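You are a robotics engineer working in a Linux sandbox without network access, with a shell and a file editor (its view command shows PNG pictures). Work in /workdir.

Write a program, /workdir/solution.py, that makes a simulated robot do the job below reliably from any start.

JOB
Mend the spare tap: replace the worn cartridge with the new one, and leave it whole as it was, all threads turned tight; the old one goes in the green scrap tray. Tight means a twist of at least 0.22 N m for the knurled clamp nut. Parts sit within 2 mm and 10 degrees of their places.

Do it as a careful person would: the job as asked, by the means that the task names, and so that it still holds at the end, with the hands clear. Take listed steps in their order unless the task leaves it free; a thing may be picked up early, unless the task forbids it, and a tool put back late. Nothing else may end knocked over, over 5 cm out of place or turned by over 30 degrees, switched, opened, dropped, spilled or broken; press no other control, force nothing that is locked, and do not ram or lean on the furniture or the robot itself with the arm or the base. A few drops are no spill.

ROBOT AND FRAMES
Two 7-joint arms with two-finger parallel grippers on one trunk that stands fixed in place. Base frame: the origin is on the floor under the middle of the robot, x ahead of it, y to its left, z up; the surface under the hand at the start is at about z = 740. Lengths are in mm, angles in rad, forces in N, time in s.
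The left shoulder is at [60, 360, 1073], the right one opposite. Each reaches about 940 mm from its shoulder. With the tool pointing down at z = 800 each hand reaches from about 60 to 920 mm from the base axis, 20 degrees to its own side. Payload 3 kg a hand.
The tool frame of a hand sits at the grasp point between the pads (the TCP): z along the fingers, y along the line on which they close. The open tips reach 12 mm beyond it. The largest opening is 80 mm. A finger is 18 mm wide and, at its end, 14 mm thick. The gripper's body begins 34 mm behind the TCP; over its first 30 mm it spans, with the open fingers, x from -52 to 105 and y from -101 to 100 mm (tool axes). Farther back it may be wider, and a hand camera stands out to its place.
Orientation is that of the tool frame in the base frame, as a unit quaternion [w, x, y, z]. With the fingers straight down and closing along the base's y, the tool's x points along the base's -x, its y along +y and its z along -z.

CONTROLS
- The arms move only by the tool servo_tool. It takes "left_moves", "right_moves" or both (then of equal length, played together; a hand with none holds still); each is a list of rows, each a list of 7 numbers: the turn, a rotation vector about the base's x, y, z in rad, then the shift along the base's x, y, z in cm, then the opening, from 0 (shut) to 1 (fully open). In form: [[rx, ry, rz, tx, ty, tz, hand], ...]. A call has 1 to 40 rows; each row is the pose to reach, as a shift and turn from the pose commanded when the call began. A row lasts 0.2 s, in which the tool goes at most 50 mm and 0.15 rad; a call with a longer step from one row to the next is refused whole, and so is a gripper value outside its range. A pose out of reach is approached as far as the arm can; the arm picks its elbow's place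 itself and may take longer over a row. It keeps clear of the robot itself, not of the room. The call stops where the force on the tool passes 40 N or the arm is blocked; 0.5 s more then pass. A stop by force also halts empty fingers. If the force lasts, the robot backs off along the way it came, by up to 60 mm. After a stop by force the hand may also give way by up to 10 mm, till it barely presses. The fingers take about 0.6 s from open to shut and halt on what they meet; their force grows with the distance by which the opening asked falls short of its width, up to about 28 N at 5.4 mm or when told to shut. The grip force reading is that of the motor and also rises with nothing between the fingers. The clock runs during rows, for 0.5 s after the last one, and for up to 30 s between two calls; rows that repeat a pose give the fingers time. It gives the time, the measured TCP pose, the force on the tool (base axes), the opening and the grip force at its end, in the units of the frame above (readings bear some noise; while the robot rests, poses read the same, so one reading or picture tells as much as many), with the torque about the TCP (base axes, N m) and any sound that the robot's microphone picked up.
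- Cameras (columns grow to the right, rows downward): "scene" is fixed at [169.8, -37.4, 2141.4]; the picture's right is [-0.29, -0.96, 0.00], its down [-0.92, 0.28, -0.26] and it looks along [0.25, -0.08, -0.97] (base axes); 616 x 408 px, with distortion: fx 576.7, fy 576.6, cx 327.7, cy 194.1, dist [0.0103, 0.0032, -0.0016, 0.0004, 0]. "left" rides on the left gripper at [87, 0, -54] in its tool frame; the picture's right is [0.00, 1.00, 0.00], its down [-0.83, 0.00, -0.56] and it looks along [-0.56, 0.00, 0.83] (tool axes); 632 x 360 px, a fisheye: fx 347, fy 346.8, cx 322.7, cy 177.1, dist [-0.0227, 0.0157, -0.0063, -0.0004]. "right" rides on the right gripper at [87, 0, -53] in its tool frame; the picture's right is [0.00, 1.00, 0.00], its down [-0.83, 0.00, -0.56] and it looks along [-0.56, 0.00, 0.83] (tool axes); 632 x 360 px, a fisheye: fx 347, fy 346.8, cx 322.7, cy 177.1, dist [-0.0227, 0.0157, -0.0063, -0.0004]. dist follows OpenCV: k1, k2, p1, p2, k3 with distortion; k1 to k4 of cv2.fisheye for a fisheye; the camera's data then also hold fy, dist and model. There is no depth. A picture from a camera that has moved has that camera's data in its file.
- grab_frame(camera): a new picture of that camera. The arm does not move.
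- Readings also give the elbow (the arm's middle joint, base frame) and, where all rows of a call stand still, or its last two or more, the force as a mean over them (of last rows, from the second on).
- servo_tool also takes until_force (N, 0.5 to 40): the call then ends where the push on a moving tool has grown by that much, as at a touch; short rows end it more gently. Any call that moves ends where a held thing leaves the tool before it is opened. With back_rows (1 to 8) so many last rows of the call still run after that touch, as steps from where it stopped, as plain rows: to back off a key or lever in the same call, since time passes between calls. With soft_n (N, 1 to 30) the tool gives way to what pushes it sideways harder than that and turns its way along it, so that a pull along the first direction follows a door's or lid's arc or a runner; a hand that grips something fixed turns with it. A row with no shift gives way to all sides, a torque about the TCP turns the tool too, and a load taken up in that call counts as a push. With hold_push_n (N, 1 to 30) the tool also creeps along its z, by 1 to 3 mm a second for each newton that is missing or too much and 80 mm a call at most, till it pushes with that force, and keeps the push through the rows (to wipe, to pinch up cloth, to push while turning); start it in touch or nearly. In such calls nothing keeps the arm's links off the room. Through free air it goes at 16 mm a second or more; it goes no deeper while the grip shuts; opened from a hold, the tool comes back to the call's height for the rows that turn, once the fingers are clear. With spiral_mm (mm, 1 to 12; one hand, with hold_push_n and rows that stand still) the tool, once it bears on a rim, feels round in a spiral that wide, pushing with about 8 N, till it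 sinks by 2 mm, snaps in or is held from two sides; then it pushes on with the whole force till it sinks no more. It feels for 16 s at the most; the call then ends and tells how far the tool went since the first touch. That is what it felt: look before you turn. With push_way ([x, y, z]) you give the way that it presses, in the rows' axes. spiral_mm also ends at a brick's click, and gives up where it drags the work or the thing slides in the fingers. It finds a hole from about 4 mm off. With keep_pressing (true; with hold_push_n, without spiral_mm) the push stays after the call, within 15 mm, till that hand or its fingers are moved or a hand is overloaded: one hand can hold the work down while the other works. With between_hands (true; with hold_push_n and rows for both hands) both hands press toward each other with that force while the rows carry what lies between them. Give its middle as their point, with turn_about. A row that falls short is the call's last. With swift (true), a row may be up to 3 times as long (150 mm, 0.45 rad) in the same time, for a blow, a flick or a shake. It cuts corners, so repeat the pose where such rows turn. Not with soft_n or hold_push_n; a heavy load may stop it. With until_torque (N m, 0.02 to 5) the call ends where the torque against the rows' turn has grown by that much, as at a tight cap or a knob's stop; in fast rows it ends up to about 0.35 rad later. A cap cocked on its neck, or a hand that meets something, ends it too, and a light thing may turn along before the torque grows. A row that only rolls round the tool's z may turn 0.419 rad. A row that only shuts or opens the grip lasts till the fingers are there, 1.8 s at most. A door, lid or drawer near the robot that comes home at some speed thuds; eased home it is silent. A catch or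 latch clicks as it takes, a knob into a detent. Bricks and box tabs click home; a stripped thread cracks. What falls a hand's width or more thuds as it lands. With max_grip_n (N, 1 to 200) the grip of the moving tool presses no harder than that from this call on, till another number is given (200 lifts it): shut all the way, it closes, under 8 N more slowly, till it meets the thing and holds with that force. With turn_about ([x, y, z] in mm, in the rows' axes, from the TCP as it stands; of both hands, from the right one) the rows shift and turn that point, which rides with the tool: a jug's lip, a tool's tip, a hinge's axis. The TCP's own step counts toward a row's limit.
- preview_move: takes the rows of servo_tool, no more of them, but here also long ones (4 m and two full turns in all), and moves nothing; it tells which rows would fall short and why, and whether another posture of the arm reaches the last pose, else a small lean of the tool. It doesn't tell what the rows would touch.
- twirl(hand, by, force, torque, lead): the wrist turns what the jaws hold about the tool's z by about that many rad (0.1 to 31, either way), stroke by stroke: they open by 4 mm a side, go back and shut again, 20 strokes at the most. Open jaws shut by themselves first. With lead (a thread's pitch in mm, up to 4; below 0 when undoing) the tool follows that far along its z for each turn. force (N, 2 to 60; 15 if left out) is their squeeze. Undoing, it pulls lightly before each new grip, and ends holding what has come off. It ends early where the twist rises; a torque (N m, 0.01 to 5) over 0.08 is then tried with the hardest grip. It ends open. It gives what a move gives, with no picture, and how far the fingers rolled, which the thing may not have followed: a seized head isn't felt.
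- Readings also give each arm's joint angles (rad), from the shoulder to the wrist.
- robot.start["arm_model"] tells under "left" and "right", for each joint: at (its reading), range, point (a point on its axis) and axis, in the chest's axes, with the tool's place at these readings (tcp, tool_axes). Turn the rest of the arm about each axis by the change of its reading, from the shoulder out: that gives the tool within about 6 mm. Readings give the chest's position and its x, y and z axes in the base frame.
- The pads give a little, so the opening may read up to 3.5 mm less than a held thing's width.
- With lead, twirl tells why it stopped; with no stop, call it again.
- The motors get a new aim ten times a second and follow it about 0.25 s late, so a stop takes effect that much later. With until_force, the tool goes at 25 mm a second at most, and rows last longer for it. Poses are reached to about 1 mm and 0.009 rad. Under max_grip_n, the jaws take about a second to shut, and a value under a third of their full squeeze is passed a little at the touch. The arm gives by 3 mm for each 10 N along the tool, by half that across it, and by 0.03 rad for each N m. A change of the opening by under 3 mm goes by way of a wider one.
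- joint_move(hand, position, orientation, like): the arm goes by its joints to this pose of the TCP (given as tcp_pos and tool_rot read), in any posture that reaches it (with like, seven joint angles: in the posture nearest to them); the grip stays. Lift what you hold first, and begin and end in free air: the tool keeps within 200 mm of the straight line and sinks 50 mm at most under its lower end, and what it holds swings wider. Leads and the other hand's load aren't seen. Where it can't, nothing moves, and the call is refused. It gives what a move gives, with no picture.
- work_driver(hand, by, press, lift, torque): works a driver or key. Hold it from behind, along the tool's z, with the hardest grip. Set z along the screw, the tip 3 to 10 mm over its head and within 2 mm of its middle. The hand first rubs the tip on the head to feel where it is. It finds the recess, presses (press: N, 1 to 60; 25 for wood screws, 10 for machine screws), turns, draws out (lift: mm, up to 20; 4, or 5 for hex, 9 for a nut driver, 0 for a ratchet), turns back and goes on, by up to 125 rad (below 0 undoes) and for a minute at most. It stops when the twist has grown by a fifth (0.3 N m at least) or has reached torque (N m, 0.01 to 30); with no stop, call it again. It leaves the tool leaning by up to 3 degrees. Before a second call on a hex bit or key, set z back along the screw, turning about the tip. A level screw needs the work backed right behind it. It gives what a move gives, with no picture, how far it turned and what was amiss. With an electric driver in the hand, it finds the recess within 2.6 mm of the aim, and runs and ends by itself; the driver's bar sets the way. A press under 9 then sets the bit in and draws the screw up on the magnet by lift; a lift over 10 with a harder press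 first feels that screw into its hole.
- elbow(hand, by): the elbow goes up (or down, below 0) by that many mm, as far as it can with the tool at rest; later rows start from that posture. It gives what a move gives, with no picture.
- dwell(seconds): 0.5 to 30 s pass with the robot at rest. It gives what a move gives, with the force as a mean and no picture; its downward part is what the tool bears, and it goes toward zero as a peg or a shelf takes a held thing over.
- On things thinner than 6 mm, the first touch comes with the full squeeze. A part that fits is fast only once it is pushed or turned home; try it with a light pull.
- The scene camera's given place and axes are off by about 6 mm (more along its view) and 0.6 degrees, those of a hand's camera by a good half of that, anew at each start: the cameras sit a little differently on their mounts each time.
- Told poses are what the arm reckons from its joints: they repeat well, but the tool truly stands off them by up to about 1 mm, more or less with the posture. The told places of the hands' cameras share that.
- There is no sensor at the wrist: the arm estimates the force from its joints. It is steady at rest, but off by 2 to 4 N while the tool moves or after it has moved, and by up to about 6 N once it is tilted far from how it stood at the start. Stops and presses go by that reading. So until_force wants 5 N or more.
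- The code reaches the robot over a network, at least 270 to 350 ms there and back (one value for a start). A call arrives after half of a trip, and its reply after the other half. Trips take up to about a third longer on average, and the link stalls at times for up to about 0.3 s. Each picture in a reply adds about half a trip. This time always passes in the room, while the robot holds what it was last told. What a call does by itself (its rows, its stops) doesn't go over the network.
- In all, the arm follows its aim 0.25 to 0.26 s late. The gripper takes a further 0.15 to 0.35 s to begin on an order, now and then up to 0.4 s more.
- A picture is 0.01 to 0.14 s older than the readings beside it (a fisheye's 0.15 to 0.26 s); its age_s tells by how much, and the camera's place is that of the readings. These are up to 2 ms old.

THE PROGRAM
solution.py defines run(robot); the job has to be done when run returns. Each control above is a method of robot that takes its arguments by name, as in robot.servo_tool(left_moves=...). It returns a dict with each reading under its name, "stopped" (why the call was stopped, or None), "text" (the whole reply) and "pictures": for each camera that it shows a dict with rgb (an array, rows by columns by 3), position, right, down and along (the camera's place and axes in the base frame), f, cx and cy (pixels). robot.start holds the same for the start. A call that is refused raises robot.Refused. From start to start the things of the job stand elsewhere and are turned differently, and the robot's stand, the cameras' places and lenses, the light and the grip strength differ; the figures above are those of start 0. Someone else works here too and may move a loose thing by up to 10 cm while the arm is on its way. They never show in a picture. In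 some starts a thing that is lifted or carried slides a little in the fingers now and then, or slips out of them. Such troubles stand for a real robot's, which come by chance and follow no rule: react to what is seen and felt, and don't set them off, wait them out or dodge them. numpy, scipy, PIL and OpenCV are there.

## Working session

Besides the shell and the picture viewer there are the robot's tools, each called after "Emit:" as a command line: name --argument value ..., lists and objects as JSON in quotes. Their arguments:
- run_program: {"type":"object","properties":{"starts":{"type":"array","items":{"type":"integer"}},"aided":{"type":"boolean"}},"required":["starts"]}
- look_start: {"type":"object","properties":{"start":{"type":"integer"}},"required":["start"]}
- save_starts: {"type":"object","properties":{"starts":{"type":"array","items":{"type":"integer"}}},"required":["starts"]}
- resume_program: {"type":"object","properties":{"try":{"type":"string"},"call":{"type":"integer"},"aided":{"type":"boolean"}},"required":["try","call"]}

Start 0 reads:
clock: 0.0
left_tcp_pos: [519.5, 136.4, 1147.4]
left_tool_rot: [0.001, 0.0, 1.0, 0.0]
left_force: [0.0, 0.0, 0.0]
left_torque: [0.0, 0.0, 0.0]
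left_grip_width: 80.0
left_grasp_force: 0.0
left_joint angles: [0.363, -0.155, 0.086, 2.049, 0.012, 1.246, 0.442]
left_elbow: [87.0, 342.0, 1398.0]
right_tcp_pos: [488.2, -354.5, 1105.7]
right_tool_rot: [0.001, 0.0, 1.0, 0.0]
right_force: [0.0, 0.0, 0.0]
right_torque: [0.0, 0.0, 0.0]
right_grip_width: 80.0
right_grasp_force: 0.1
right_joint angles: [0.017, -0.391, -0.005, 2.389, -0.003, 1.141, 0.014]
right_elbow: [16.0, -361.0, 1397.1]
chest position: [-0.1, -0.1, 1072.8]
chest axes: [[1.0, 0.0004, 0.0], [-0.0004, 1.0, 0.0], [0.0, 0.0, 1.0]]
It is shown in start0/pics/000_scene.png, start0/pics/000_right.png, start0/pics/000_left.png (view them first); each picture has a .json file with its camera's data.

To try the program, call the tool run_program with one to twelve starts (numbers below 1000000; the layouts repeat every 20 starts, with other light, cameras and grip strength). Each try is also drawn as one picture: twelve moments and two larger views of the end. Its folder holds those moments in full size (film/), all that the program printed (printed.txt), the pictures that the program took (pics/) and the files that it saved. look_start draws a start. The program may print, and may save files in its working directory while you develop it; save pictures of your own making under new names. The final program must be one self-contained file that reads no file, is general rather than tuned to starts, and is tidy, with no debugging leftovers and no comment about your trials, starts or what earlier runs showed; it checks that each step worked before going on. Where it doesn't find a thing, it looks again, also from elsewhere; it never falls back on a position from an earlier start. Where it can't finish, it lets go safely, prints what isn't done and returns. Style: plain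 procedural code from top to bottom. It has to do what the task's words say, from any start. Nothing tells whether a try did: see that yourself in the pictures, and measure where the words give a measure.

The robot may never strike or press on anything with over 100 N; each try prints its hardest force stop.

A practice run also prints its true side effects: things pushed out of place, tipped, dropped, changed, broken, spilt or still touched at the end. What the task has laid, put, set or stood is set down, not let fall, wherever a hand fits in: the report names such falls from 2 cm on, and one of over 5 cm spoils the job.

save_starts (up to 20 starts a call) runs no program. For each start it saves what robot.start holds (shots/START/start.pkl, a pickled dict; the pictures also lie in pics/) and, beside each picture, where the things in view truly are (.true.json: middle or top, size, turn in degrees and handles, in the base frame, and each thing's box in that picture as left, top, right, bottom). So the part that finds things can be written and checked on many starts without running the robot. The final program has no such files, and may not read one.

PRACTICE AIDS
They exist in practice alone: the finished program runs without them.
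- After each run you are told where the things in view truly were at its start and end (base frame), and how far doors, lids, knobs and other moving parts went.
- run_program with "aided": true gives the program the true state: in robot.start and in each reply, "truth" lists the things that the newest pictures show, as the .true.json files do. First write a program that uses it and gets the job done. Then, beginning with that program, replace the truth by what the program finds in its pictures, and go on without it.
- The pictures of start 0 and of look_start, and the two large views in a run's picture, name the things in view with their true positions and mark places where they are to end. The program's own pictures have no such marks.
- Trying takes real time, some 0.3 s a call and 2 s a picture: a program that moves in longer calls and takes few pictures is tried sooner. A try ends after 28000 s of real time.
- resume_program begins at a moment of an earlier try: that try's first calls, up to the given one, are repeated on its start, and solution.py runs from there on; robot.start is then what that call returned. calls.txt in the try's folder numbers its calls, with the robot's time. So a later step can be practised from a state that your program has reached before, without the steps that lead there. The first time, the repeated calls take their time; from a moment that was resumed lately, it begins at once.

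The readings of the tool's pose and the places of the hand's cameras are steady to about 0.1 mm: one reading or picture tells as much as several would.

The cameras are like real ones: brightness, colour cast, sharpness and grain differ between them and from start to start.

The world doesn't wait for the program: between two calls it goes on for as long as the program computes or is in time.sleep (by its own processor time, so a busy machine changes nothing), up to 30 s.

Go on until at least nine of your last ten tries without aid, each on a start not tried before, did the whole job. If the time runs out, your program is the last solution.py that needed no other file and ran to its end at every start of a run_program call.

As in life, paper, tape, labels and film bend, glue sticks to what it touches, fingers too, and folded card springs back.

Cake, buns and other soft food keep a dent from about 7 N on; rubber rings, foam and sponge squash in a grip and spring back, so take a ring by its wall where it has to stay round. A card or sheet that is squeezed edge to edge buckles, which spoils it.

```bash
cd /workdir; ls -laR . | head -50; cat start0/pics/*.json; nproc; free -g; python3 -V; pip list 2>/dev/null
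```

```text
.:
total 16
drwxr-xr-x  4 agent agent 4096 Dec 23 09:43 .
drwxr-xr-x 22 root  root  4096 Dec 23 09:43 ..
drwxr-xr-x  2 agent agent 4096 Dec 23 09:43 pics
drwxr-xr-x  3 agent agent 4096 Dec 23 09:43 start0

./pics:
total 8
drwxr-xr-x 2 agent agent 4096 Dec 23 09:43 .
drwxr-xr-x 4 agent agent 4096 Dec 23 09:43 ..

./start0:
total 12
drwxr-xr-x 3 agent agent 4096 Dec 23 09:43 .
drwxr-xr-x 4 agent agent 4096 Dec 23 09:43 ..
drwxr-xr-x 2 agent agent 4096 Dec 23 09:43 pics

./start0/pics:
total 972
drwxr-xr-x 2 agent agent   4096 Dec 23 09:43 .
drwxr-xr-x 3 agent agent   4096 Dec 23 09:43 ..
-rw-r--r-- 1 agent agent    270 Jan  1  1970 000_left.json
-rw-r--r-- 1 agent agent 308354 Jan  1  1970 000_left.png
-rw-r--r-- 1 agent agent    272 Jan  1  1970 000_right.json
-rw-r--r-- 1 agent agent 322769 Jan  1  1970 000_right.png
-rw-r--r-- 1 agent agent    273 Jan  1  1970 000_scene.json
-rw-r--r-- 1 agent agent 335961 Jan  1  1970 000_scene.png
{"position": [432.1, 136.2, 1201.0], "right": [0.0004, 1.0, 0.0012], "down": [0.8265, -0.001, 0.5629], "along": [0.5629, 0.0008, -0.8265], "f": 347.0, "cx": 322.7, "cy": 177.1, "fy": 346.8, "dist": [-0.0227, 0.0157, -0.0063, -0.0004], "model": "fisheye", "age_s": 0.249}{"position": [401.7, -354.6, 1158.1], "right": [-0.0008, 1.0, 0.0003], "down": [0.8259, 0.0005, 0.5638], "along": [0.5638, 0.0007, -0.8259], "f": 347.0, "cx": 322.7, "cy": 177.1, "fy": 346.8, "dist": [-0.0227, 0.0157, -0.0063, -0.0004], "model": "fisheye", "age_s": 0.183}{"position": [169.8, -37.4, 2141.4], "right": [-0.2923, -0.9563, 0.0], "down": [-0.9235, 0.2822, -0.2599], "along": [0.2486, -0.076, -0.9656], "f": 576.7, "cx": 327.7, "cy": 194.1, "fy": 576.6, "dist": [0.0103, 0.0032, -0.0016, 0.0004, 0], "model": "radial", "age_s": 0.07}2
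               total        used        free      shared  buff/cache   available
Mem:               3           0           3           0           0           3
Swap:              0           0           0
Python 3.13.15
```

View /workdir/start0/pics/000_scene.png

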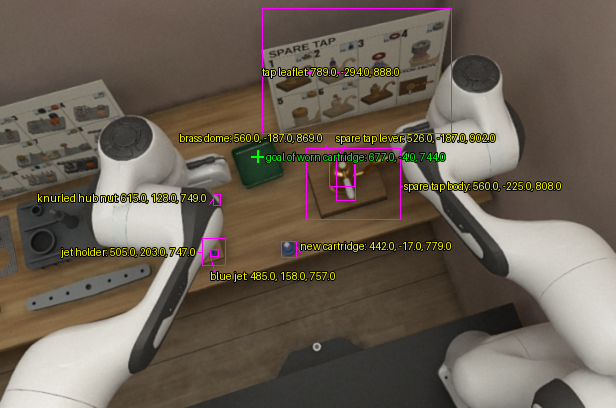

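View /workdir/start0/pics/000_right.png

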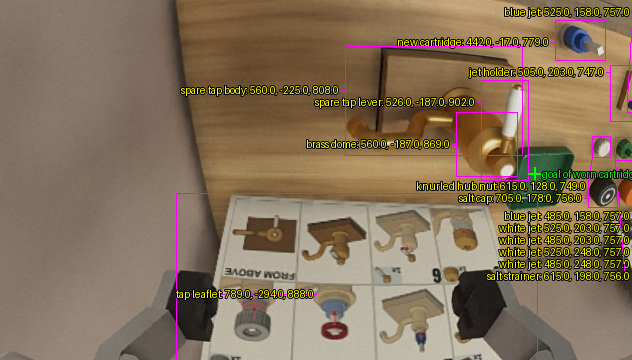

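View /workdir/start0/pics/000_left.png

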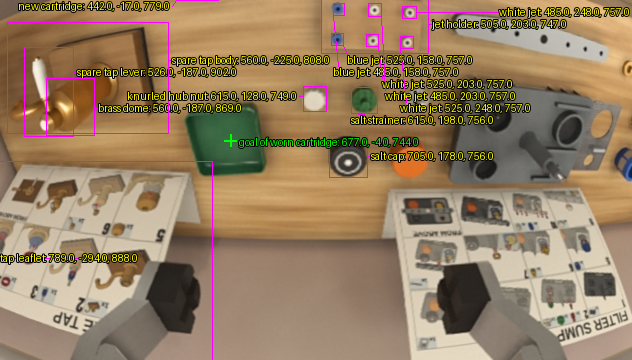

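Emit:
save_starts --starts '[0,1,2,3,4,5,6,7,8,9,10,11,12,13,14,15,16,17,18,19]'

```text
shots/0: start.pkl, pics/000_scene.true.json, pics/000_right.true.json, pics/000_left.true.json
shots/1: start.pkl, pics/000_scene.true.json, pics/000_right.true.json, pics/000_left.true.json
shots/2: start.pkl, pics/000_scene.true.json, pics/000_right.true.json, pics/000_left.true.json
shots/3: start.pkl, pics/000_scene.true.json, pics/000_right.true.json, pics/000_left.true.json
shots/4: start.pkl, pics/000_scene.true.json, pics/000_right.true.json, pics/000_left.true.json
shots/5: start.pkl, pics/000_scene.true.json, pics/000_right.true.json, pics/000_left.true.json
shots/6: start.pkl, pics/000_scene.true.json, pics/000_right.true.json, pics/000_left.true.json
shots/7: start.pkl, pics/000_scene.true.json, pics/000_right.true.json, pics/000_left.true.json
shots/8: start.pkl, pics/000_scene.true.json, pics/000_right.true.json, pics/000_left.true.json
shots/9: start.pkl, pics/000_scene.true.json, pics/000_right.true.json, pics/000_left.true.json
shots/10: start.pkl, pics/000_scene.true.json, pics/000_right.true.json, pics/000_left.true.json
shots/11: start.pkl, pics/000_scene.true.json, pics/000_right.true.json, pics/000_left.true.json
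shots/12: start.pkl, pics/000_scene.true.json, pics/000_right.true.json, pics/000_left.true.json
shots/13: start.pkl, pics/000_scene.true.json, pics/000_right.true.json, pics/000_left.true.json
shots/14: start.pkl, pics/000_scene.true.json, pics/000_right.true.json, pics/000_left.true.json
shots/15: start.pkl, pics/000_scene.true.json, pics/000_right.true.json, pics/000_left.true.json
shots/16: start.pkl, pics/000_scene.true.json, pics/000_right.true.json, pics/000_left.true.json
shots/17: start.pkl, pics/000_scene.true.json, pics/000_right.true.json, pics/000_left.true.json
shots/18: start.pkl, pics/000_scene.true.json, pics/000_right.true.json, pics/000_left.true.json
shots/19: start.pkl, pics/000_scene.true.json, pics/000_right.true.json, pics/000_left.true.json
```

```bash
cd /workdir; python3 -c "
import cv2, numpy, scipy, PIL; print(cv2.__version__, numpy.__version__, scipy.__version__, PIL.__version__)
try:
    import matplotlib; print(matplotlib.__version__)
except Exception as e: print(e)
"; ls
```

```text
4.12.0 2.3.5 1.16.1 12.3.0
No module named 'matplotlib'
pics
shots
start0
```

```bash
cd /workdir; ls -R shots/0; cat shots/0/pics/000_scene.true.json; echo; cat shots/0/pics/000_right.true.json; echo; python3 -c "
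import pickle
s=pickle.load(open('shots/0/start.pkl','rb'))
for k,v in s.items():
    if k=='pictures':
        for c,p in v.items(): print(c,{a:(b if a!='rgb' else b.shape) for a,b in p.items()})
    else: print(k,':',v)
"
```

```text
shots/0:
pics
start.pkl

shots/0/pics:
000_left.json
000_left.png
000_left.true.json
000_right.json
000_right.png
000_right.true.json
000_scene.json
000_scene.png
000_scene.true.json
{"time_s": 0.0, "things": [{"name": "new cartridge", "centre": [442.0, -17.0, 779.0], "size": [35.0, 35.0, 78.0], "yaw": 126.0, "tilt": 0, "foot_top_z": [740.0, 818.0], "box": [281, 241, 296, 257]}, {"name": "spare tap lever", "centre": [526.0, -187.0, 902.0], "size": [26.0, 93.0, 24.0], "yaw": -90.0, "tilt": 3, "foot_top_z": [887.0, 916.0], "box": [336, 160, 355, 200]}, {"name": "brass dome", "centre": [560.0, -187.0, 869.0], "size": [57.0, 57.0, 43.0], "yaw": -90.0, "tilt": 0, "foot_top_z": [847.0, 890.0], "box": [329, 158, 354, 186]}, {"name": "green scrap tray", "top": [677.0, -4.0, 744.0], "size": [104.0, 104.0], "yaw": 94.0}, {"name": "spare tap body", "centre": [560.0, -225.0, 808.0], "size": [220.0, 134.0, 137.0], "yaw": -90.0, "tilt": 0, "foot_top_z": [740.0, 877.0], "box": [306, 148, 400, 219]}, {"name": "blue jet", "centre": [525.0, 158.0, 757.0], "size": [14.0, 14.0, 21.0], "yaw": -90.0, "tilt": 0, "foot_top_z": [747.0, 768.0]}, {"name": "blue jet", "centre": [485.0, 158.0, 757.0], "size": [14.0, 14.0, 21.0], "yaw": -90.0, "tilt": 0, "foot_top_z": [747.0, 768.0], "box": [210, 249, 218, 256]}, {"name": "tap leaflet", "centre": [789.0, -294.0, 888.0], "size": [420.0, 115.0, 296.0], "yaw": -93.0, "tilt": 0, "foot_top_z": [740.0, 1036.0], "box": [262, 8, 451, 133]}, {"name": "white jet", "centre": [525.0, 203.0, 757.0], "size": [14.0, 14.0, 21.0], "yaw":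 -90.0, "tilt": 0, "foot_top_z": [747.0, 768.0]}, {"name": "white jet", "centre": [485.0, 203.0, 757.0], "size": [14.0, 14.0, 21.0], "yaw": -90.0, "tilt": 0, "foot_top_z": [747.0, 768.0]}, {"name": "white jet", "centre": [525.0, 248.0, 757.0], "size": [14.0, 14.0, 21.0], "yaw": -90.0, "tilt": 0, "foot_top_z": [747.0, 768.0]}, {"name": "white jet", "centre": [485.0, 248.0, 757.0], "size": [14.0, 14.0, 21.0], "yaw": -90.0, "tilt": 0, "foot_top_z": [747.0, 768.0]}, {"name": "jet holder", "centre": [505.0, 203.0, 747.0], "size": [130.0, 70.0, 14.0], "yaw": -90.0, "tilt": 0, "foot_top_z": [740.0, 754.0], "box": [202, 238, 225, 265]}, {"name": "knurled hub nut", "centre": [615.0, 128.0, 749.0], "size": [32.0, 32.0, 18.0], "yaw": -90.0, "tilt": 0, "foot_top_z": [740.0, 758.0], "box": [213, 194, 220, 205]}, {"name": "salt strainer", "centre": [615.0, 198.0, 756.0], "size": [36.0, 36.0, 32.0], "yaw": -90.0, "tilt": 0, "foot_top_z": [740.0, 772.0]}, {"name": "salt cap", "centre": [705.0, 178.0, 756.0], "size": [56.0, 56.0, 33.0], "yaw": -90.0, "tilt": 0, "foot_top_z": [740.0, 773.0]}]}
{"time_s": 0.0, "things": [{"name": "new cartridge", "centre": [442.0, -17.0, 779.0], "size": [35.0, 35.0, 78.0], "yaw": 126.0, "tilt": 0, "foot_top_z": [740.0, 818.0], "box": [555, 20, 605, 60]}, {"name": "spare tap lever", "centre": [526.0, -187.0, 902.0], "size": [26.0, 93.0, 24.0], "yaw": -90.0, "tilt": 3, "foot_top_z": [887.0, 916.0], "box": [481, 80, 528, 180]}, {"name": "brass dome", "centre": [560.0, -187.0, 869.0], "size": [57.0, 57.0, 43.0], "yaw": -90.0, "tilt": 0, "foot_top_z": [847.0, 890.0], "box": [456, 112, 517, 176]}, {"name": "green scrap tray", "top": [677.0, -4.0, 744.0], "size": [104.0, 104.0], "yaw": 94.0}, {"name": "spare tap body", "centre": [560.0, -225.0, 808.0], "size": [220.0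, 134.0, 137.0], "yaw": -90.0, "tilt": 0, "foot_top_z": [740.0, 877.0], "box": [345, 46, 522, 155]}, {"name": "blue jet", "centre": [525.0, 158.0, 757.0], "size": [14.0, 14.0, 21.0], "yaw": -90.0, "tilt": 0, "foot_top_z": [747.0, 768.0], "box": [627, 100, 638, 112]}, {"name": "blue jet", "centre": [485.0, 158.0, 757.0], "size": [14.0, 14.0, 21.0], "yaw": -90.0, "tilt": 0, "foot_top_z": [747.0, 768.0], "box": [633, 77, 645, 91]}, {"name": "tap leaflet", "centre": [789.0, -294.0, 888.0], "size": [420.0, 115.0, 296.0], "yaw": -93.0, "tilt": 0, "foot_top_z": [740.0, 1036.0], "box": [176, 193, 537, 401]}, {"name": "white jet", "centre": [525.0, 203.0, 757.0], "size": [14.0, 14.0, 21.0], "yaw": -90.0, "tilt": 0, "foot_top_z": [747.0, 768.0], "box": [641, 103, 651, 115]}, {"name": "white jet", "centre": [485.0, 203.0, 757.0], "size": [14.0, 14.0, 21.0], "yaw": -90.0, "tilt": 0, "foot_top_z": [747.0, 768.0], "box": [647, 81, 658, 95]}, {"name": "white jet", "centre": [525.0, 248.0, 757.0], "size": [14.0, 14.0, 21.0], "yaw": -90.0, "tilt": 0, "foot_top_z": [747.0, 768.0], "box": [653, 105, 663, 117]}, {"name": "white jet", "centre": [485.0, 248.0, 757.0], "size": [14.0, 14.0, 21.0], "yaw": -90.0, "tilt": 0, "foot_top_z": [747.0, 768.0], "box": [659, 86, 669, 98]}, {"name": "jet holder", "centre": [505.0, 203.0, 747.0], "size": [130.0, 70.0, 14.0], "yaw": -90.0, "tilt": 0, "foot_top_z": [740.0, 754.0], "box": [610, 65, 674, 121]}, {"name": "knurled hub nut", "centre": [615.0, 128.0, 749.0], "size": [32.0, 32.0, 18.0], "yaw": -90.0, "tilt": 0, "foot_top_z": [740.0, 758.0], "box": [592, 136, 610, 157]}, {"name": "salt strainer", "centre": [615.0, 198.0, 756.0], "size": [36.0, 36.0, 32.0], "yaw": -90.0, "tilt": 0, "foot_top_z": [740.0, 772.0], "box": [615, 137, 633, 160]}, {"name": "salt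 cap", "centre": [705.0, 178.0, 756.0], "size": [56.0, 56.0, 33.0], "yaw": -90.0, "tilt": 0, "foot_top_z": [740.0, 773.0], "box": [588, 175, 617, 207]}]}
stopped : None
text : clock: 0.0
left_tcp_pos: [519.5, 136.4, 1147.4]
left_tool_rot: [0.001, 0.0, 1.0, 0.0]
left_force: [0.0, 0.0, 0.0]
left_torque: [0.0, 0.0, 0.0]
left_grip_width: 80.0
left_grasp_force: 0.0
left_joint angles: [0.363, -0.155, 0.086, 2.049, 0.012, 1.246, 0.442]
left_elbow: [87.0, 342.0, 1398.0]
right_tcp_pos: [488.2, -354.5, 1105.7]
right_tool_rot: [0.001, 0.0, 1.0, 0.0]
right_force: [0.0, 0.0, 0.0]
right_torque: [0.0, 0.0, 0.0]
right_grip_width: 80.0
right_grasp_force: 0.1
right_joint angles: [0.017, -0.391, -0.005, 2.389, -0.003, 1.141, 0.014]
right_elbow: [16.0, -361.0, 1397.1]
chest position: [-0.1, -0.1, 1072.8]
chest axes: [[1.0, 0.0004, 0.0], [-0.0004, 1.0, 0.0], [0.0, 0.0, 1.0]]
clock : 0.0
left_tcp_pos : [519.5, 136.4, 1147.4]
left_tool_rot : [0.001, 0.0, 1.0, 0.0]
left_force : [0.0, 0.0, 0.0]
left_torque : [0.0, 0.0, 0.0]
left_grip_width : 80.0
left_grasp_force : 0.0
left_joint angles : [0.363, -0.155, 0.086, 2.049, 0.012, 1.246, 0.442]
left_elbow : [87.0, 342.0, 1398.0]
right_tcp_pos : [488.2, -354.5, 1105.7]
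right_tool_rot : [0.001, 0.0, 1.0, 0.0]
right_force : [0.0, 0.0, 0.0]
right_torque : [0.0, 0.0, 0.0]
right_grip_width : 80.0
right_grasp_force : 0.1
right_joint angles : [0.017, -0.391, -0.005, 2.389, -0.003, 1.141, 0.014]
right_elbow : [16.0, -361.0, 1397.1]
chest position : [-0.1, -0.1, 1072.8]
chest axes : [[1.0, 0.0004, 0.0], [-0.0004, 1.0, 0.0], [0.0, 0.0, 1.0]]
scene {'position': array([ 169.8,  -37.4, 2141.4]), 'right': array([-0.2923, -0.9563,  0.    ]), 'down': array([-0.9235,  0.2822, -0.2599]), 'along': array([ 0.2486, -0.076 , -0.9656]), 'f': 576.7, 'cx': 327.7, 'cy': 194.1, 'fy': 576.6, 'dist': array([ 0.0103,  0.0032, -0.0016,  0.0004,  0.    ]), 'model': 'radial', 'age_s': 0.07, 'rgb': (408, 616, 3)}
right {'position': array([ 401.7, -354.6, 1158.1]), 'right': array([-8.e-04,  1.e+00,  3.e-04]), 'down': array([8.259e-01, 5.000e-04, 5.638e-01]), 'along': array([ 5.638e-01,  7.000e-04, -8.259e-01]), 'f': 347.0, 'cx': 322.7, 'cy': 177.1, 'fy': 346.8, 'dist': array([-0.0227,  0.0157, -0.0063, -0.0004]), 'model': 'fisheye', 'age_s': 0.183, 'rgb': (360, 632, 3)}
left {'position': array([ 432.1,  136.2, 1201. ]), 'right': array([4.0e-04, 1.0e+00, 1.2e-03]), 'down': array([ 0.8265, -0.001 ,  0.5629]), 'along': array([ 5.629e-01,  8.000e-04, -8.265e-01]), 'f': 347.0, 'cx': 322.7, 'cy': 177.1, 'fy': 346.8, 'dist': array([-0.0227,  0.0157, -0.0063, -0.0004]), 'model': 'fisheye', 'age_s': 0.249, 'rgb': (360, 632, 3)}
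arm_model : {'left': {'at': [0.36216, -0.15586, 0.0857, 2.04919, 0.01292, 1.24669, 0.44157], 'range': [[-2.86234, 2.86234], [-1.72788, 1.72788], [-2.86234, 2.86234], [0.10472, 3.03687], [-2.86234, 2.86234], [-0.57596, 3.12414], [-3.64774, 2.07694]], 'point': [[60.0, 360.0, 0.0], [60.0, 360.0, 0.0], [14.2, 377.4, 312.2], [87.6, 342.0, 324.9], [439.8, 173.9, 281.2], [439.8, 173.9, 281.2], [519.5, 136.2, 174.3]], 'axis': [[0.0, 0.0, -1.0], [0.3543, 0.9351, 0.0], [0.1451, -0.055, -0.9879], [0.432, 0.9018, 0.0133], [-0.857, 0.4059, 0.3176], [0.4284, 0.9036, 0.001], [-0.0013, -0.0005, 1.0]], 'slides': [False, False, False, False, False, False, False], 'tcp': [519.6, 136.3, 74.3], 'tool_axes': [[-1.0, 0.0011, -0.0013], [0.0011, 1.0, 0.0005], [0.0013, 0.0005, -1.0]]}, 'right': {'at': [0.0178, -0.39095, -0.00471, 2.38936, -0.00279, 1.14092, 0.01414], 'range': [[-2.86234, 2.86234], [-1.72788, 1.72788], [-2.86234, 2.86234], [0.10472, 3.03687], [-2.86234, 2.86234], [-0.57596, 3.12414], [-3.64774, 2.07694]], 'point': [[60.0, -360.0, 0.0], [60.0, -360.0, 0.0], [-60.4, -362.1, 292.2], [15.9, -361.2, 323.6], [399.5, -355.9, 239.4], [399.5, -355.9, 239.4], [487.7, -354.7, 132.6]], 'axis': [[0.0, 0.0, 1.0], [-0.0177, 0.9998, 0.0], [-0.3809, -0.0068, 0.9246], [-0.0133, 0.9999, 0.0018], [0.9098, 0.0129, -0.4148], [-0.0145, 0.9999, -0.0007], [0.0022, -0.0006, -1.0]], 'slides': [False, False, False, False, False, False, False], 'tcp': [487.9, -354.8, 32.6], 'tool_axes': [[-1.0, -0.0004, -0.0022], [-0.0004, 1.0, -0.0006], [0.0022, -0.0006, -1.0]]}}
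```

```bash
cd /workdir; mkdir -p dev; python3 -c "
import pickle,cv2,numpy as np
ims=[]
for i in range(20):
    s=pickle.load(open(f'shots/{i}/start.pkl','rb'))
    im=s['pictures']['scene']['rgb'][:,:,::-1].copy()
    print(i,im.shape,[ (c,p['rgb'].shape) for c,p in s['pictures'].items()], s['left_tcp_pos'], s['right_tcp_pos'], s['pictures']['scene']['position'])
    im=cv2.resize(im,(616,408))
    cv2.putText(im,str(i),(5,25),0,1,(0,255,255),2)
    ims.append(im)
for k in range(2):
    g=ims[k*9:k*9+9]
    cv2.imwrite(f'dev/scenes{k}.png',np.vstack([np.hstack(g[r*3:r*3+3]) for r in range(3)]))
"
```

```text
0 (408, 616, 3) [('scene', (408, 616, 3)), ('right', (360, 632, 3)), ('left', (360, 632, 3))] [519.5, 136.4, 1147.4] [488.2, -354.5, 1105.7] [ 169.8  -37.4 2141.4]
1 (408, 616, 3) [('scene', (408, 616, 3)), ('right', (360, 632, 3)), ('left', (360, 632, 3))] [332.4, 48.0, 1118.3] [405.1, -424.9, 1133.7] [  99.8 -244.5 1727.2]
2 (408, 616, 3) [('scene', (408, 616, 3)), ('right', (360, 632, 3)), ('left', (360, 632, 3))] [576.4, 104.1, 1100.4] [419.9, -341.0, 1174.0] [  40.4  892.7 1264.9]
3 (408, 616, 3) [('scene', (408, 616, 3)), ('right', (360, 632, 3)), ('left', (360, 632, 3))] [408.6, 37.7, 1078.4] [595.4, -356.1, 1105.3] [ 252.8  147.9 2075.1]
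4 (408, 616, 3) [('scene', (408, 616, 3)), ('right', (360, 632, 3)), ('left', (360, 632, 3))] [406.6, 55.6, 1084.4] [531.4, -344.0, 1078.2] [ 132.8 -244.4 2040.4]
5 (408, 616, 3) [('scene', (408, 616, 3)), ('right', (360, 632, 3)), ('left', (360, 632, 3))] [334.4, 32.9, 1150.8] [499.7, -370.7, 1162.5] [ -86.3  -10.3 1502.4]
6 (408, 616, 3) [('scene', (408, 616, 3)), ('right', (360, 632, 3)), ('left', (360, 632, 3))] [633.6, 42.0, 1066.0] [444.4, -354.7, 1149.9] [ 119.3 -257.1 2076.8]
7 (408, 616, 3) [('scene', (408, 616, 3)), ('right', (360, 632, 3)), ('left', (360, 632, 3))] [484.5, 23.4, 1094.0] [435.5, -336.2, 1154.5] [ 227.5 -163.7 1746.3]
8 (408, 616, 3) [('scene', (408, 616, 3)), ('right', (360, 632, 3)), ('left', (360, 632, 3))] [407.3, 51.4, 1095.5] [451.7, -385.4, 1135.0] [-271.2  273.5 1101.6]
9 (408, 616, 3) [('scene', (408, 616, 3)), ('right', (360, 632, 3)), ('left', (360, 632, 3))] [614.8, 39.5, 1084.2] [455.3, -382.1, 1123.7] [ 150.   239.  1569.4]
10 (408, 616, 3) [('scene', (408, 616, 3)), ('right', (360, 632, 3)), ('left', (360, 632, 3))] [406.7, 54.7, 1111.3] [418.5, -374.0, 1071.4] [ 152.5 -218.3 1721.9]
11 (408, 616, 3) [('scene', (408, 616, 3)), ('right', (360, 632, 3)), ('left', (360, 632, 3))] [651.0, 153.1, 1102.9] [526.1, -366.1, 1143.1] [ 155.4  170.1 2056.6]
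12 (408, 616, 3) [('scene', (408, 616, 3)), ('right', (360, 632, 3)), ('left', (360, 632, 3))] [406.4, 54.9, 1105.2] [482.9, -440.8, 1083.3] [ 196.7  -68.5 1733.3]
13 (408, 616, 3) [('scene', (408, 616, 3)), ('right', (360, 632, 3)), ('left', (360, 632, 3))] [544.2, 107.5, 1149.8] [508.8, -403.7, 1079.5] [ 295.9 -119.8 1721.7]
14 (408, 616, 3) [('scene', (408, 616, 3)), ('right', (360, 632, 3)), ('left', (360, 632, 3))] [611.9, 120.3, 1168.4] [504.0, -441.7, 1083.9] [ 211.  -250.4 1761.6]
15 (408, 616, 3) [('scene', (408, 616, 3)), ('right', (360, 632, 3)), ('left', (360, 632, 3))] [676.9, 107.3, 1136.9] [454.3, -381.4, 1152.9] [ 377.8 -181.3 1784. ]
16 (408, 616, 3) [('scene', (408, 616, 3)), ('right', (360, 632, 3)), ('left', (360, 632, 3))] [334.0, -35.4, 1115.8] [462.5, -445.8, 1102.2] [  69.6 -196.8 2018. ]
17 (408, 616, 3) [('scene', (408, 616, 3)), ('right', (360, 632, 3)), ('left', (360, 632, 3))] [334.2, 39.8, 1115.0] [522.2, -433.8, 1104.3] [ 209.8 -183.7 1733.7]
18 (408, 616, 3) [('scene', (408, 616, 3)), ('right', (360, 632, 3)), ('left', (360, 632, 3))] [641.3, 120.0, 1153.3] [573.3, -381.2, 1131.2] [ 246.4  552.3 1401.9]
19 (408, 616, 3) [('scene', (408, 616, 3)), ('right', (360, 632, 3)), ('left', (360, 632, 3))] [409.0, 34.4, 1102.5] [479.3, -376.3, 1097.6] [ 289.9  -89.  1729.4]
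```

View /workdir/dev/scenes0.png

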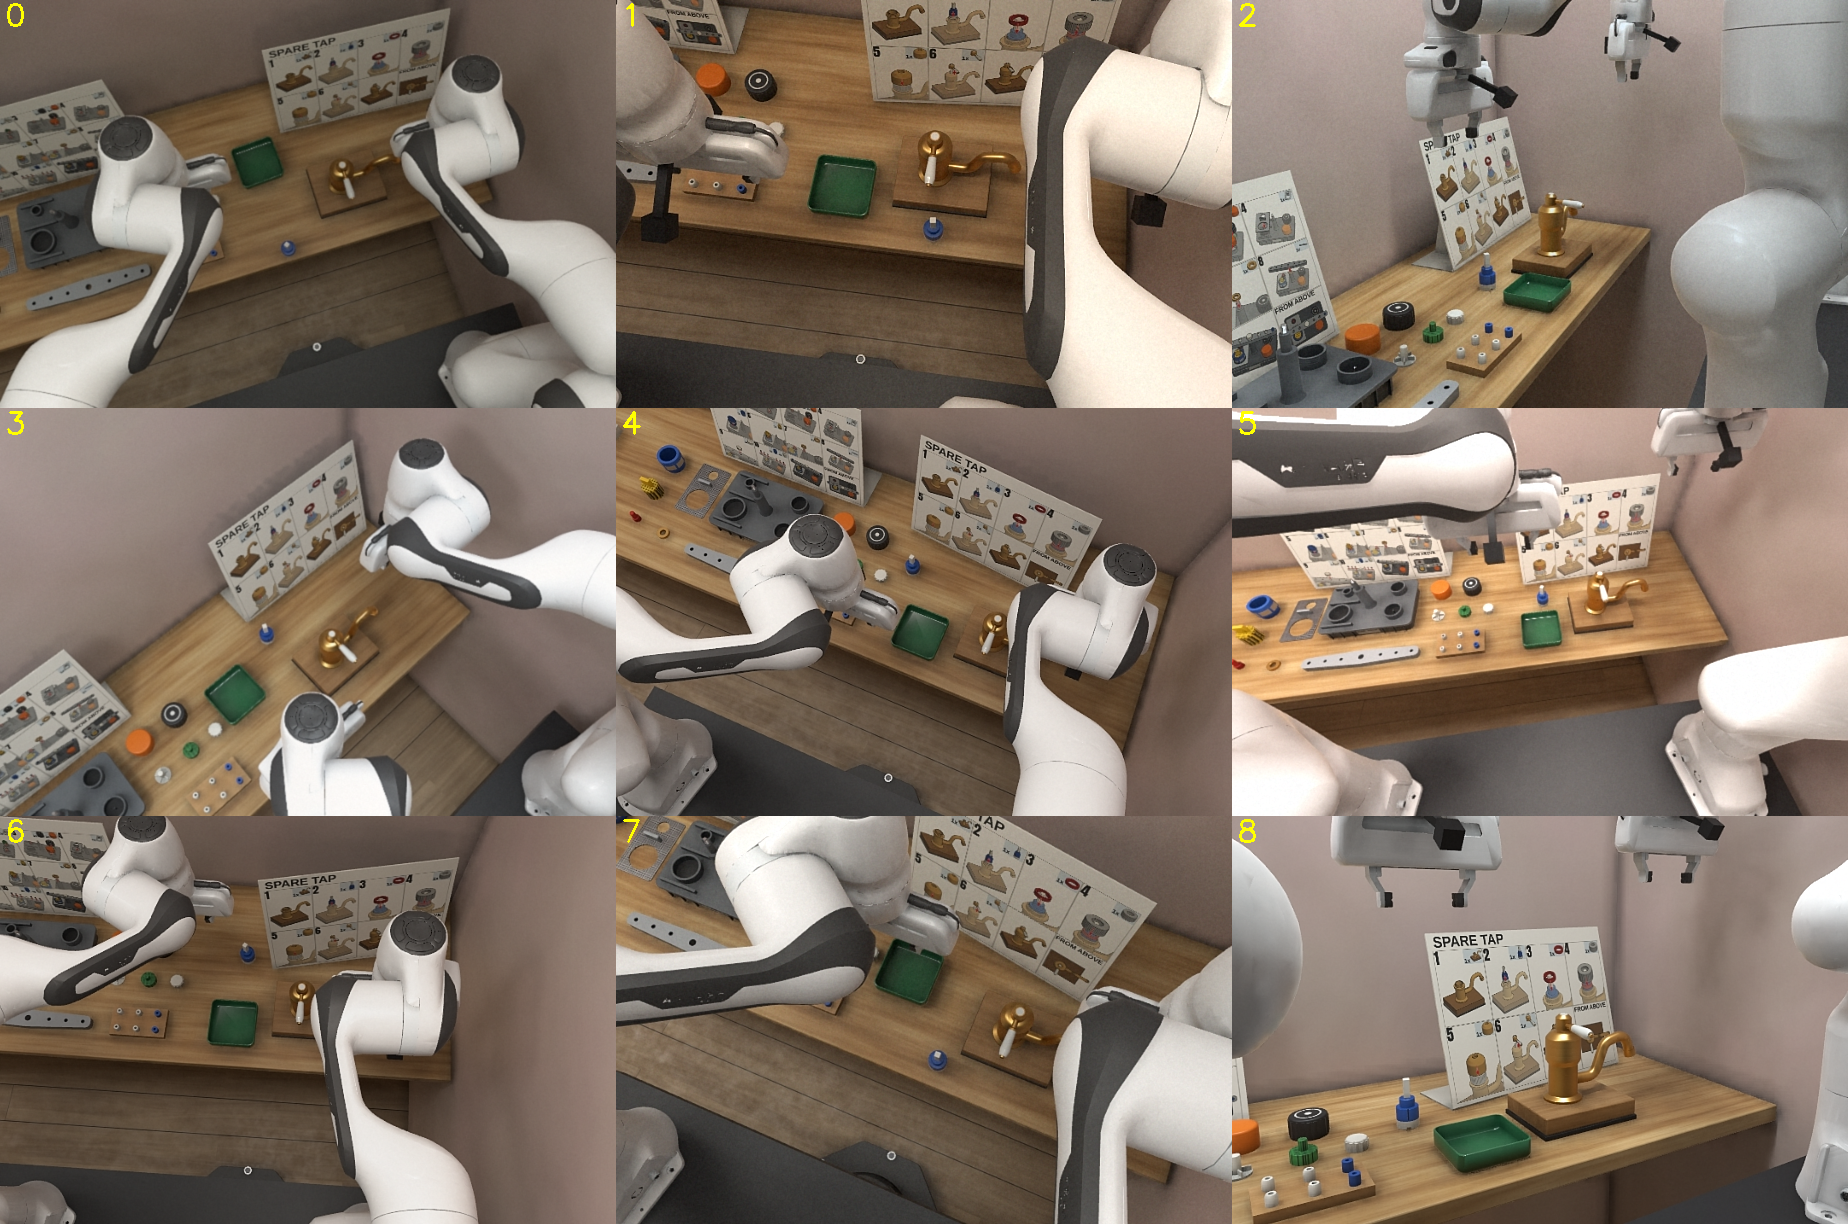

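View /workdir/dev/scenes1.png

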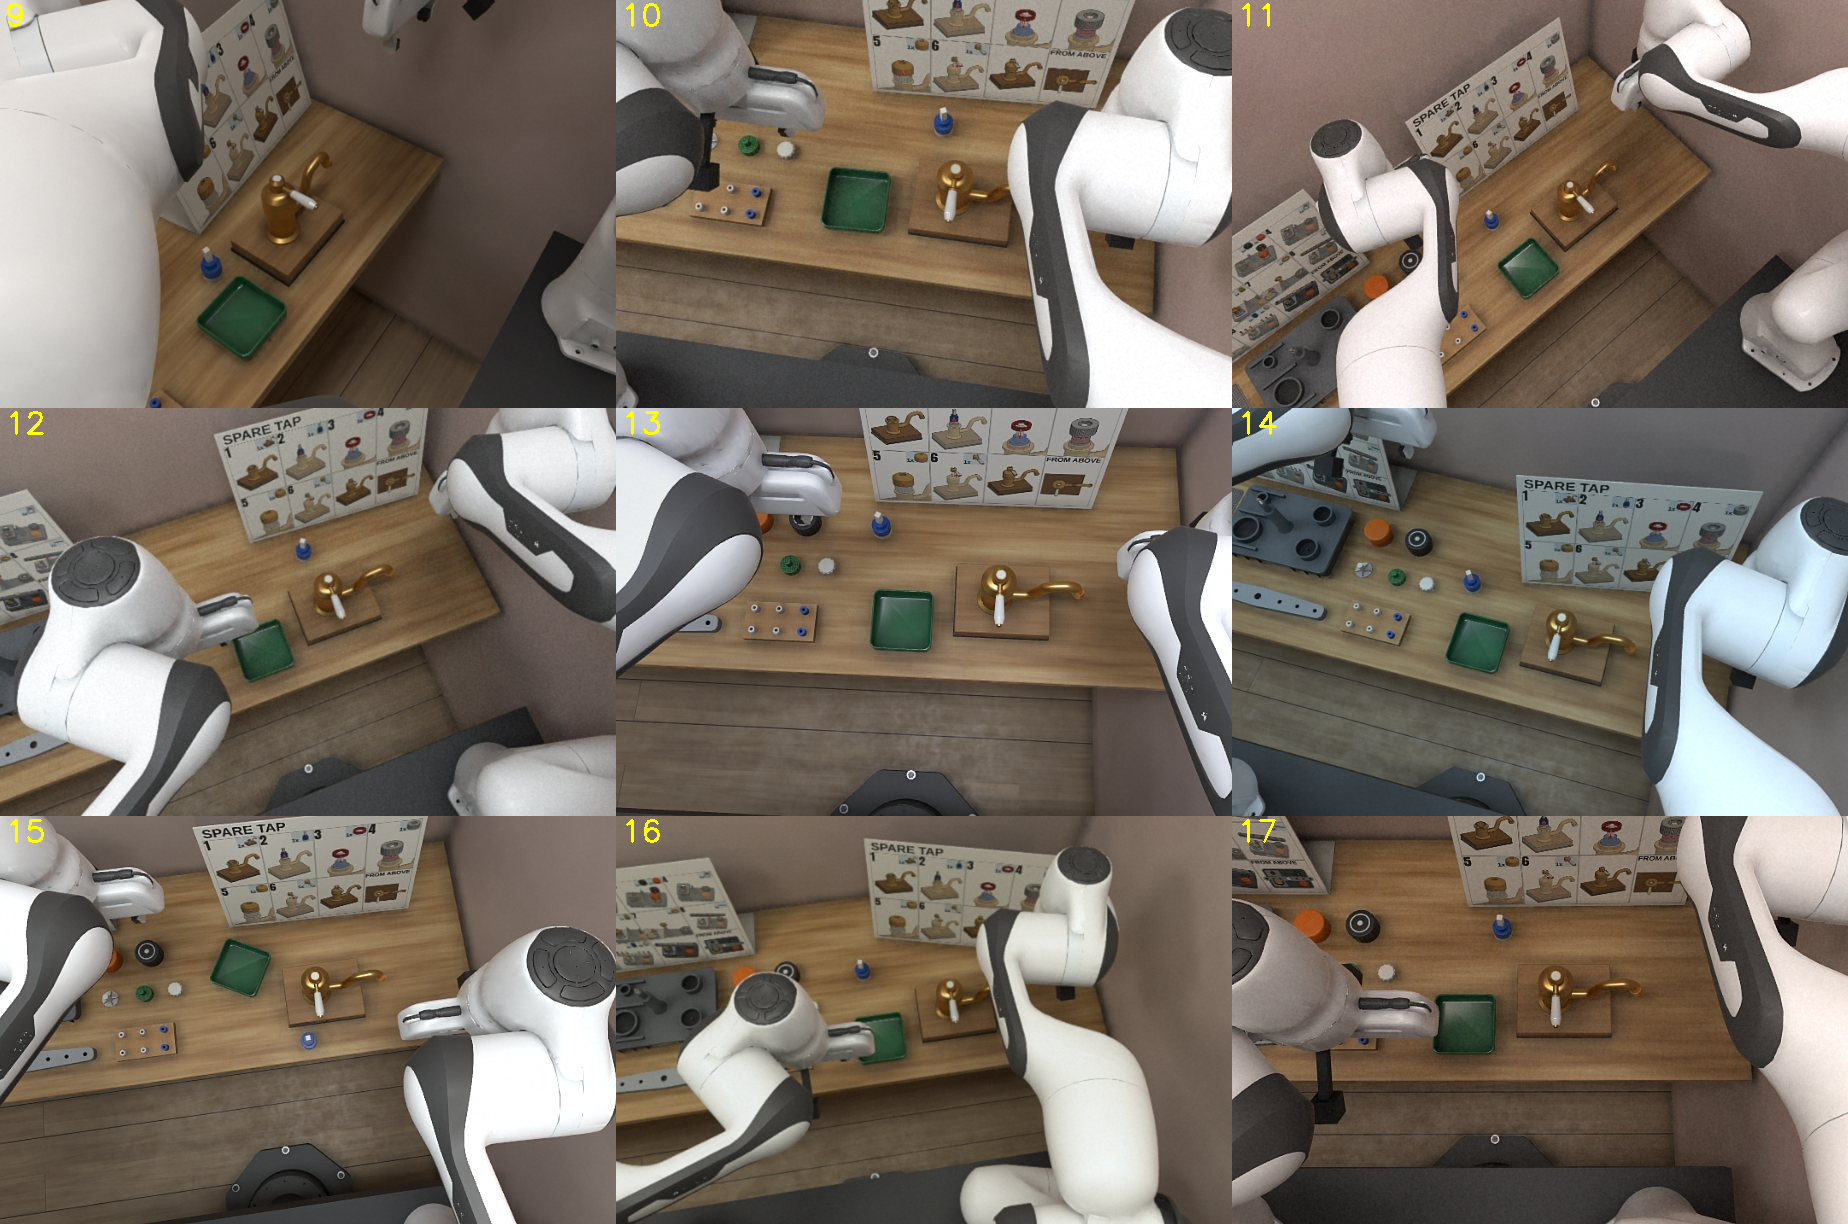

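```bash
cd /workdir; python3 -c "
import json,glob
allnames=set()
for i in range(20):
    T={}
    for f in glob.glob(f'shots/{i}/pics/*.true.json'):
        for t in json.load(open(f))['things']:
            T[t['name']]=t; allnames.add(t['name'])
    s=str(i)
    for n in ['spare tap body','brass dome','spare tap lever','new cartridge','green scrap tray','tap leaflet']:
        t=T.get(n)
        if t: s+=' | %s %s y%d'%(n.split()[-1],[int(a) for a in t.get('centre',t.get('top'))],t['yaw'])
        else: s+=' | %s none'%n
    print(s)
print(allnames)
"
```

```text
0 | body [560, -225, 808] y-90 | dome [560, -187, 869] y-90 | lever [526, -187, 902] y-90 | cartridge [442, -17, 779] y126 | tray [677, -4, 744] y94 | leaflet [789, -294, 888] y-93
1 | body [510, -225, 808] y-90 | dome [510, -187, 869] y-90 | lever [476, -187, 902] y-90 | cartridge [402, -197, 779] y8 | tray [465, -22, 754] y-90 | tap leaflet none
2 | spare tap body none | dome [560, -237, 869] y-90 | lever [526, -237, 902] y-90 | cartridge [635, -75, 779] y-35 | tray [515, -72, 744] y-90 | tap leaflet none
3 | body [610, -225, 808] y-90 | dome [610, -187, 869] y-90 | lever [576, -187, 902] y-90 | cartridge [763, -110, 779] y158 | tray [697, 42, 754] y-179 | leaflet [885, -309, 888] y-90
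4 | body [560, -225, 808] y-90 | dome [560, -187, 869] y-90 | lever [526, -187, 902] y-90 | cartridge [663, 62, 779] y-9 | tray [515, -22, 754] y-90 | leaflet [800, -101, 888] y-97
5 | body [460, -225, 808] y-90 | dome [460, -187, 869] y-90 | lever [426, -187, 902] y-90 | cartridge [520, -38, 779] y151 | tray [415, -22, 754] y-90 | leaflet [669, -189, 888] y-87
6 | body [560, -225, 808] y-90 | dome [560, -187, 869] y-90 | lever [526, -187, 902] y-90 | cartridge [693, -38, 779] y-121 | tray [515, -22, 754] y-90 | tap leaflet none
7 | body [510, -225, 808] y-90 | dome [510, -187, 869] y-90 | lever [476, -187, 902] y-90 | cartridge [411, -82, 779] y1 | tray [555, 39, 754] y-179 | leaflet [725, -103, 888] y-101
8 | body [460, -225, 808] y-90 | dome [460, -187, 869] y-90 | lever [426, -187, 902] y-90 | cartridge [559, 41, 779] y-13 | tray [415, -22, 754] y-90 | leaflet [675, -239, 888] y-79
9 | body [560, -225, 808] y-90 | dome [560, -187, 869] y-90 | lever [526, -187, 902] y-90 | cartridge [618, -60, 779] y76 | tray [515, -22, 754] y-90 | tap leaflet none
10 | body [460, -225, 808] y-90 | dome [460, -187, 869] y-90 | lever [426, -187, 902] y-90 | cartridge [602, -148, 779] y116 | tray [437, -18, 754] y2 | leaflet [729, -211, 888] y-87
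11 | spare tap body none | dome [560, -187, 869] y-90 | lever [526, -187, 902] y-90 | cartridge [663, -28, 779] y104 | tray [515, -22, 744] y-90 | tap leaflet none
12 | body [510, -225, 808] y-90 | dome [510, -187, 869] y-90 | lever [476, -187, 902] y-90 | cartridge [649, -181, 779] y-128 | tray [465, -22, 754] y-90 | leaflet [770, -285, 888] y-93
13 | body [560, -225, 808] y-90 | dome [560, -187, 869] y-90 | lever [526, -187, 902] y-90 | cartridge [695, 30, 779] y-115 | tray [515, -22, 754] y-90 | tap leaflet none
14 | body [510, -225, 808] y-90 | dome [510, -187, 869] y-90 | lever [476, -187, 902] y-90 | cartridge [589, 31, 779] y37 | tray [465, -22, 744] y-90 | leaflet [718, -266, 888] y-80
15 | spare tap body none | dome [610, -187, 869] y-90 | lever [576, -187, 902] y-90 | cartridge [505, -156, 779] y-176 | tray [692, -25, 754] y-28 | tap leaflet none
16 | body [510, -325, 808] y-90 | dome [510, -287, 869] y-90 | lever [476, -287, 902] y-90 | cartridge [634, -100, 779] y77 | tray [465, -122, 754] y-90 | leaflet [731, -355, 888] y-104
17 | body [460, -225, 808] y-90 | dome [460, -187, 869] y-90 | lever [426, -187, 902] y-90 | cartridge [598, -86, 779] y-100 | tray [415, -22, 754] y-90 | leaflet [710, -227, 888] y-89
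18 | body [460, -225, 808] y-90 | dome [460, -187, 869] y-90 | lever [426, -187, 902] y-90 | cartridge [577, 7, 779] y-108 | tray [449, 9, 744] y70 | leaflet [652, -273, 888] y-101
19 | body [560, -225, 808] y-90 | dome [560, -187, 869] y-90 | lever [526, -187, 902] y-90 | cartridge [633, -34, 779] y88 | tray [515, -22, 754] y-90 | leaflet [725, -305, 888] y-95
{'tap leaflet', 'salt strainer', 'pump cover', 'jet holder', 'white jet', 'new cartridge', 'brass dome', 'spare tap body', 'blue jet', 'knurled hub nut', 'pump impeller', 'spare tap lever', 'green scrap tray', 'salt cap'}
```

```bash
cd /workdir; cat > dev/lib0.py <<'EOF'
import numpy as np, cv2
from scipy.spatial.transform import Rotation as Rot

DOWN = np.diag([-1.0, 1.0, -1.0])
S = {}

def quat2R(q):
    return Rot.from_quat([q[1], q[2], q[3], q[0]]).as_matrix()
def R2quat(R):
    q = Rot.from_matrix(R).as_quat(); return [float(q[3]), float(q[0]), float(q[1]), float(q[2])]
def ori(yaw=0.0, pitch=0.0, roll=0.0):
    """degrees. pitch>0 tips the fingers forward (away from the camera side)"""
    return Rot.from_euler('z', yaw, degrees=True).as_matrix() @ Rot.from_euler('x', roll, degrees=True).as_matrix() @ Rot.from_euler('y', -pitch, degrees=True).as_matrix() @ DOWN
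def init(robot):
    S['robot'] = robot; S['last'] = robot.start
    for h in ('left', 'right'):
        S[h] = dict(p=np.array(robot.start[h + '_tcp_pos'], float), R=quat2R(robot.start[h + '_tool_rot']), g=min(1.0, robot.start[h + '_grip_width'] / 80))
def sync(h, r=None):
    r = r or S['last']
    S[h]['p'] = np.array(r[h + '_tcp_pos'], float); S[h]['R'] = quat2R(r[h + '_tool_rot'])
def show(tag, r, h='right'):
    R = quat2R(r[h + '_tool_rot'])
    e = Rot.from_matrix(R @ DOWN.T).as_euler('ZXY', degrees=True)
    print('%-14s t=%.1f p=%s ypr=%s F=%s T=%s w=%.1f gf=%.1f q7=%.2f stop=%s' % (tag, r['clock'], np.round(r[h + '_tcp_pos'], 1), np.round(e, 1), r[h + '_force'], r[h + '_torque'], r[h + '_grip_width'], r[h + '_grasp_force'], r[h + '_joint angles'][6], r['stopped']), r.get('sound', ''))
def go(h, p=None, R=None, g=None, step=40.0, astep=0.14, hold=1, tag='go', **kw):
    s = S[h]
    p = s['p'] if p is None else np.array(p, float); R = s['R'] if R is None else R
    g = s['g'] if g is None else g
    while True:
        d = p - s['p']; rv = Rot.from_matrix(R @ s['R'].T).as_rotvec()
        n = max(1, int(np.ceil(max(np.linalg.norm(d) / step, np.linalg.norm(rv) / astep))))
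        m = min(n, 40 - hold)
        rows = [[*map(float, rv * (i + 1) / n), *map(float, d * (i + 1) / n / 10), float(g)] for i in range(m)]
        if m == n: rows += [rows[-1]] * hold
        r = S['robot'].servo_tool(**{h + '_moves': rows}, **kw); S['last'] = r
        s['g'] = g
        s['p'] = s['p'] + d * m / n; s['R'] = Rot.from_rotvec(rv * m / n).as_matrix() @ s['R']
        if r['stopped']:
            sync(h, r); break
        if m == n: break
    show(tag, r, h)
    return r
def cam_pose(h, c, R):
    """TCP position that puts the camera at c"""
    return np.array(c, float) - R @ np.array([87, 0, -54.0])
def look_at(h, target, dist, yaw=0, pitch=0, **kw):
    R = ori(yaw, pitch)
    c = np.array(target, float) - dist * (R @ np.array([-0.56, 0, 0.83]))
    return go(h, cam_pose(h, c, R), R, **kw)
def snap(h):
    r = S['robot'].grab_frame(camera=h)
    return r
EOF
cat > dev/e1.py <<'EOF'
def run(robot):
    init(robot)
    h='right'
    go('left',[450,350,1147])
    r=go(h,[520,-294,1100])
    print(r['text']); print(r.keys(), r['pictures'].keys())
    for y in (-190,-400):
        look_at(h,[805,y,950],200,0,40)
        r=snap(h)
    print(r['text']); print(r.keys(), r['pictures'].keys())
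    for y in (-450,-345,-240,-140):
        look_at(h,[775,y,830],190,0,12)
        snap(h)
    go(h,[520,-294,1100],ori())
    look_at(h,[442,-17,779],180,0,0); snap(h)
    look_at(h,[560,-187,890],180,0,0); snap(h)
    look_at(h,[560,-187,890],180,0,35); snap(h)
    go(h,[520,-294,1100],ori())
EOF
cat dev/lib0.py dev/e1.py > solution.py
```

```text
(no output)
```

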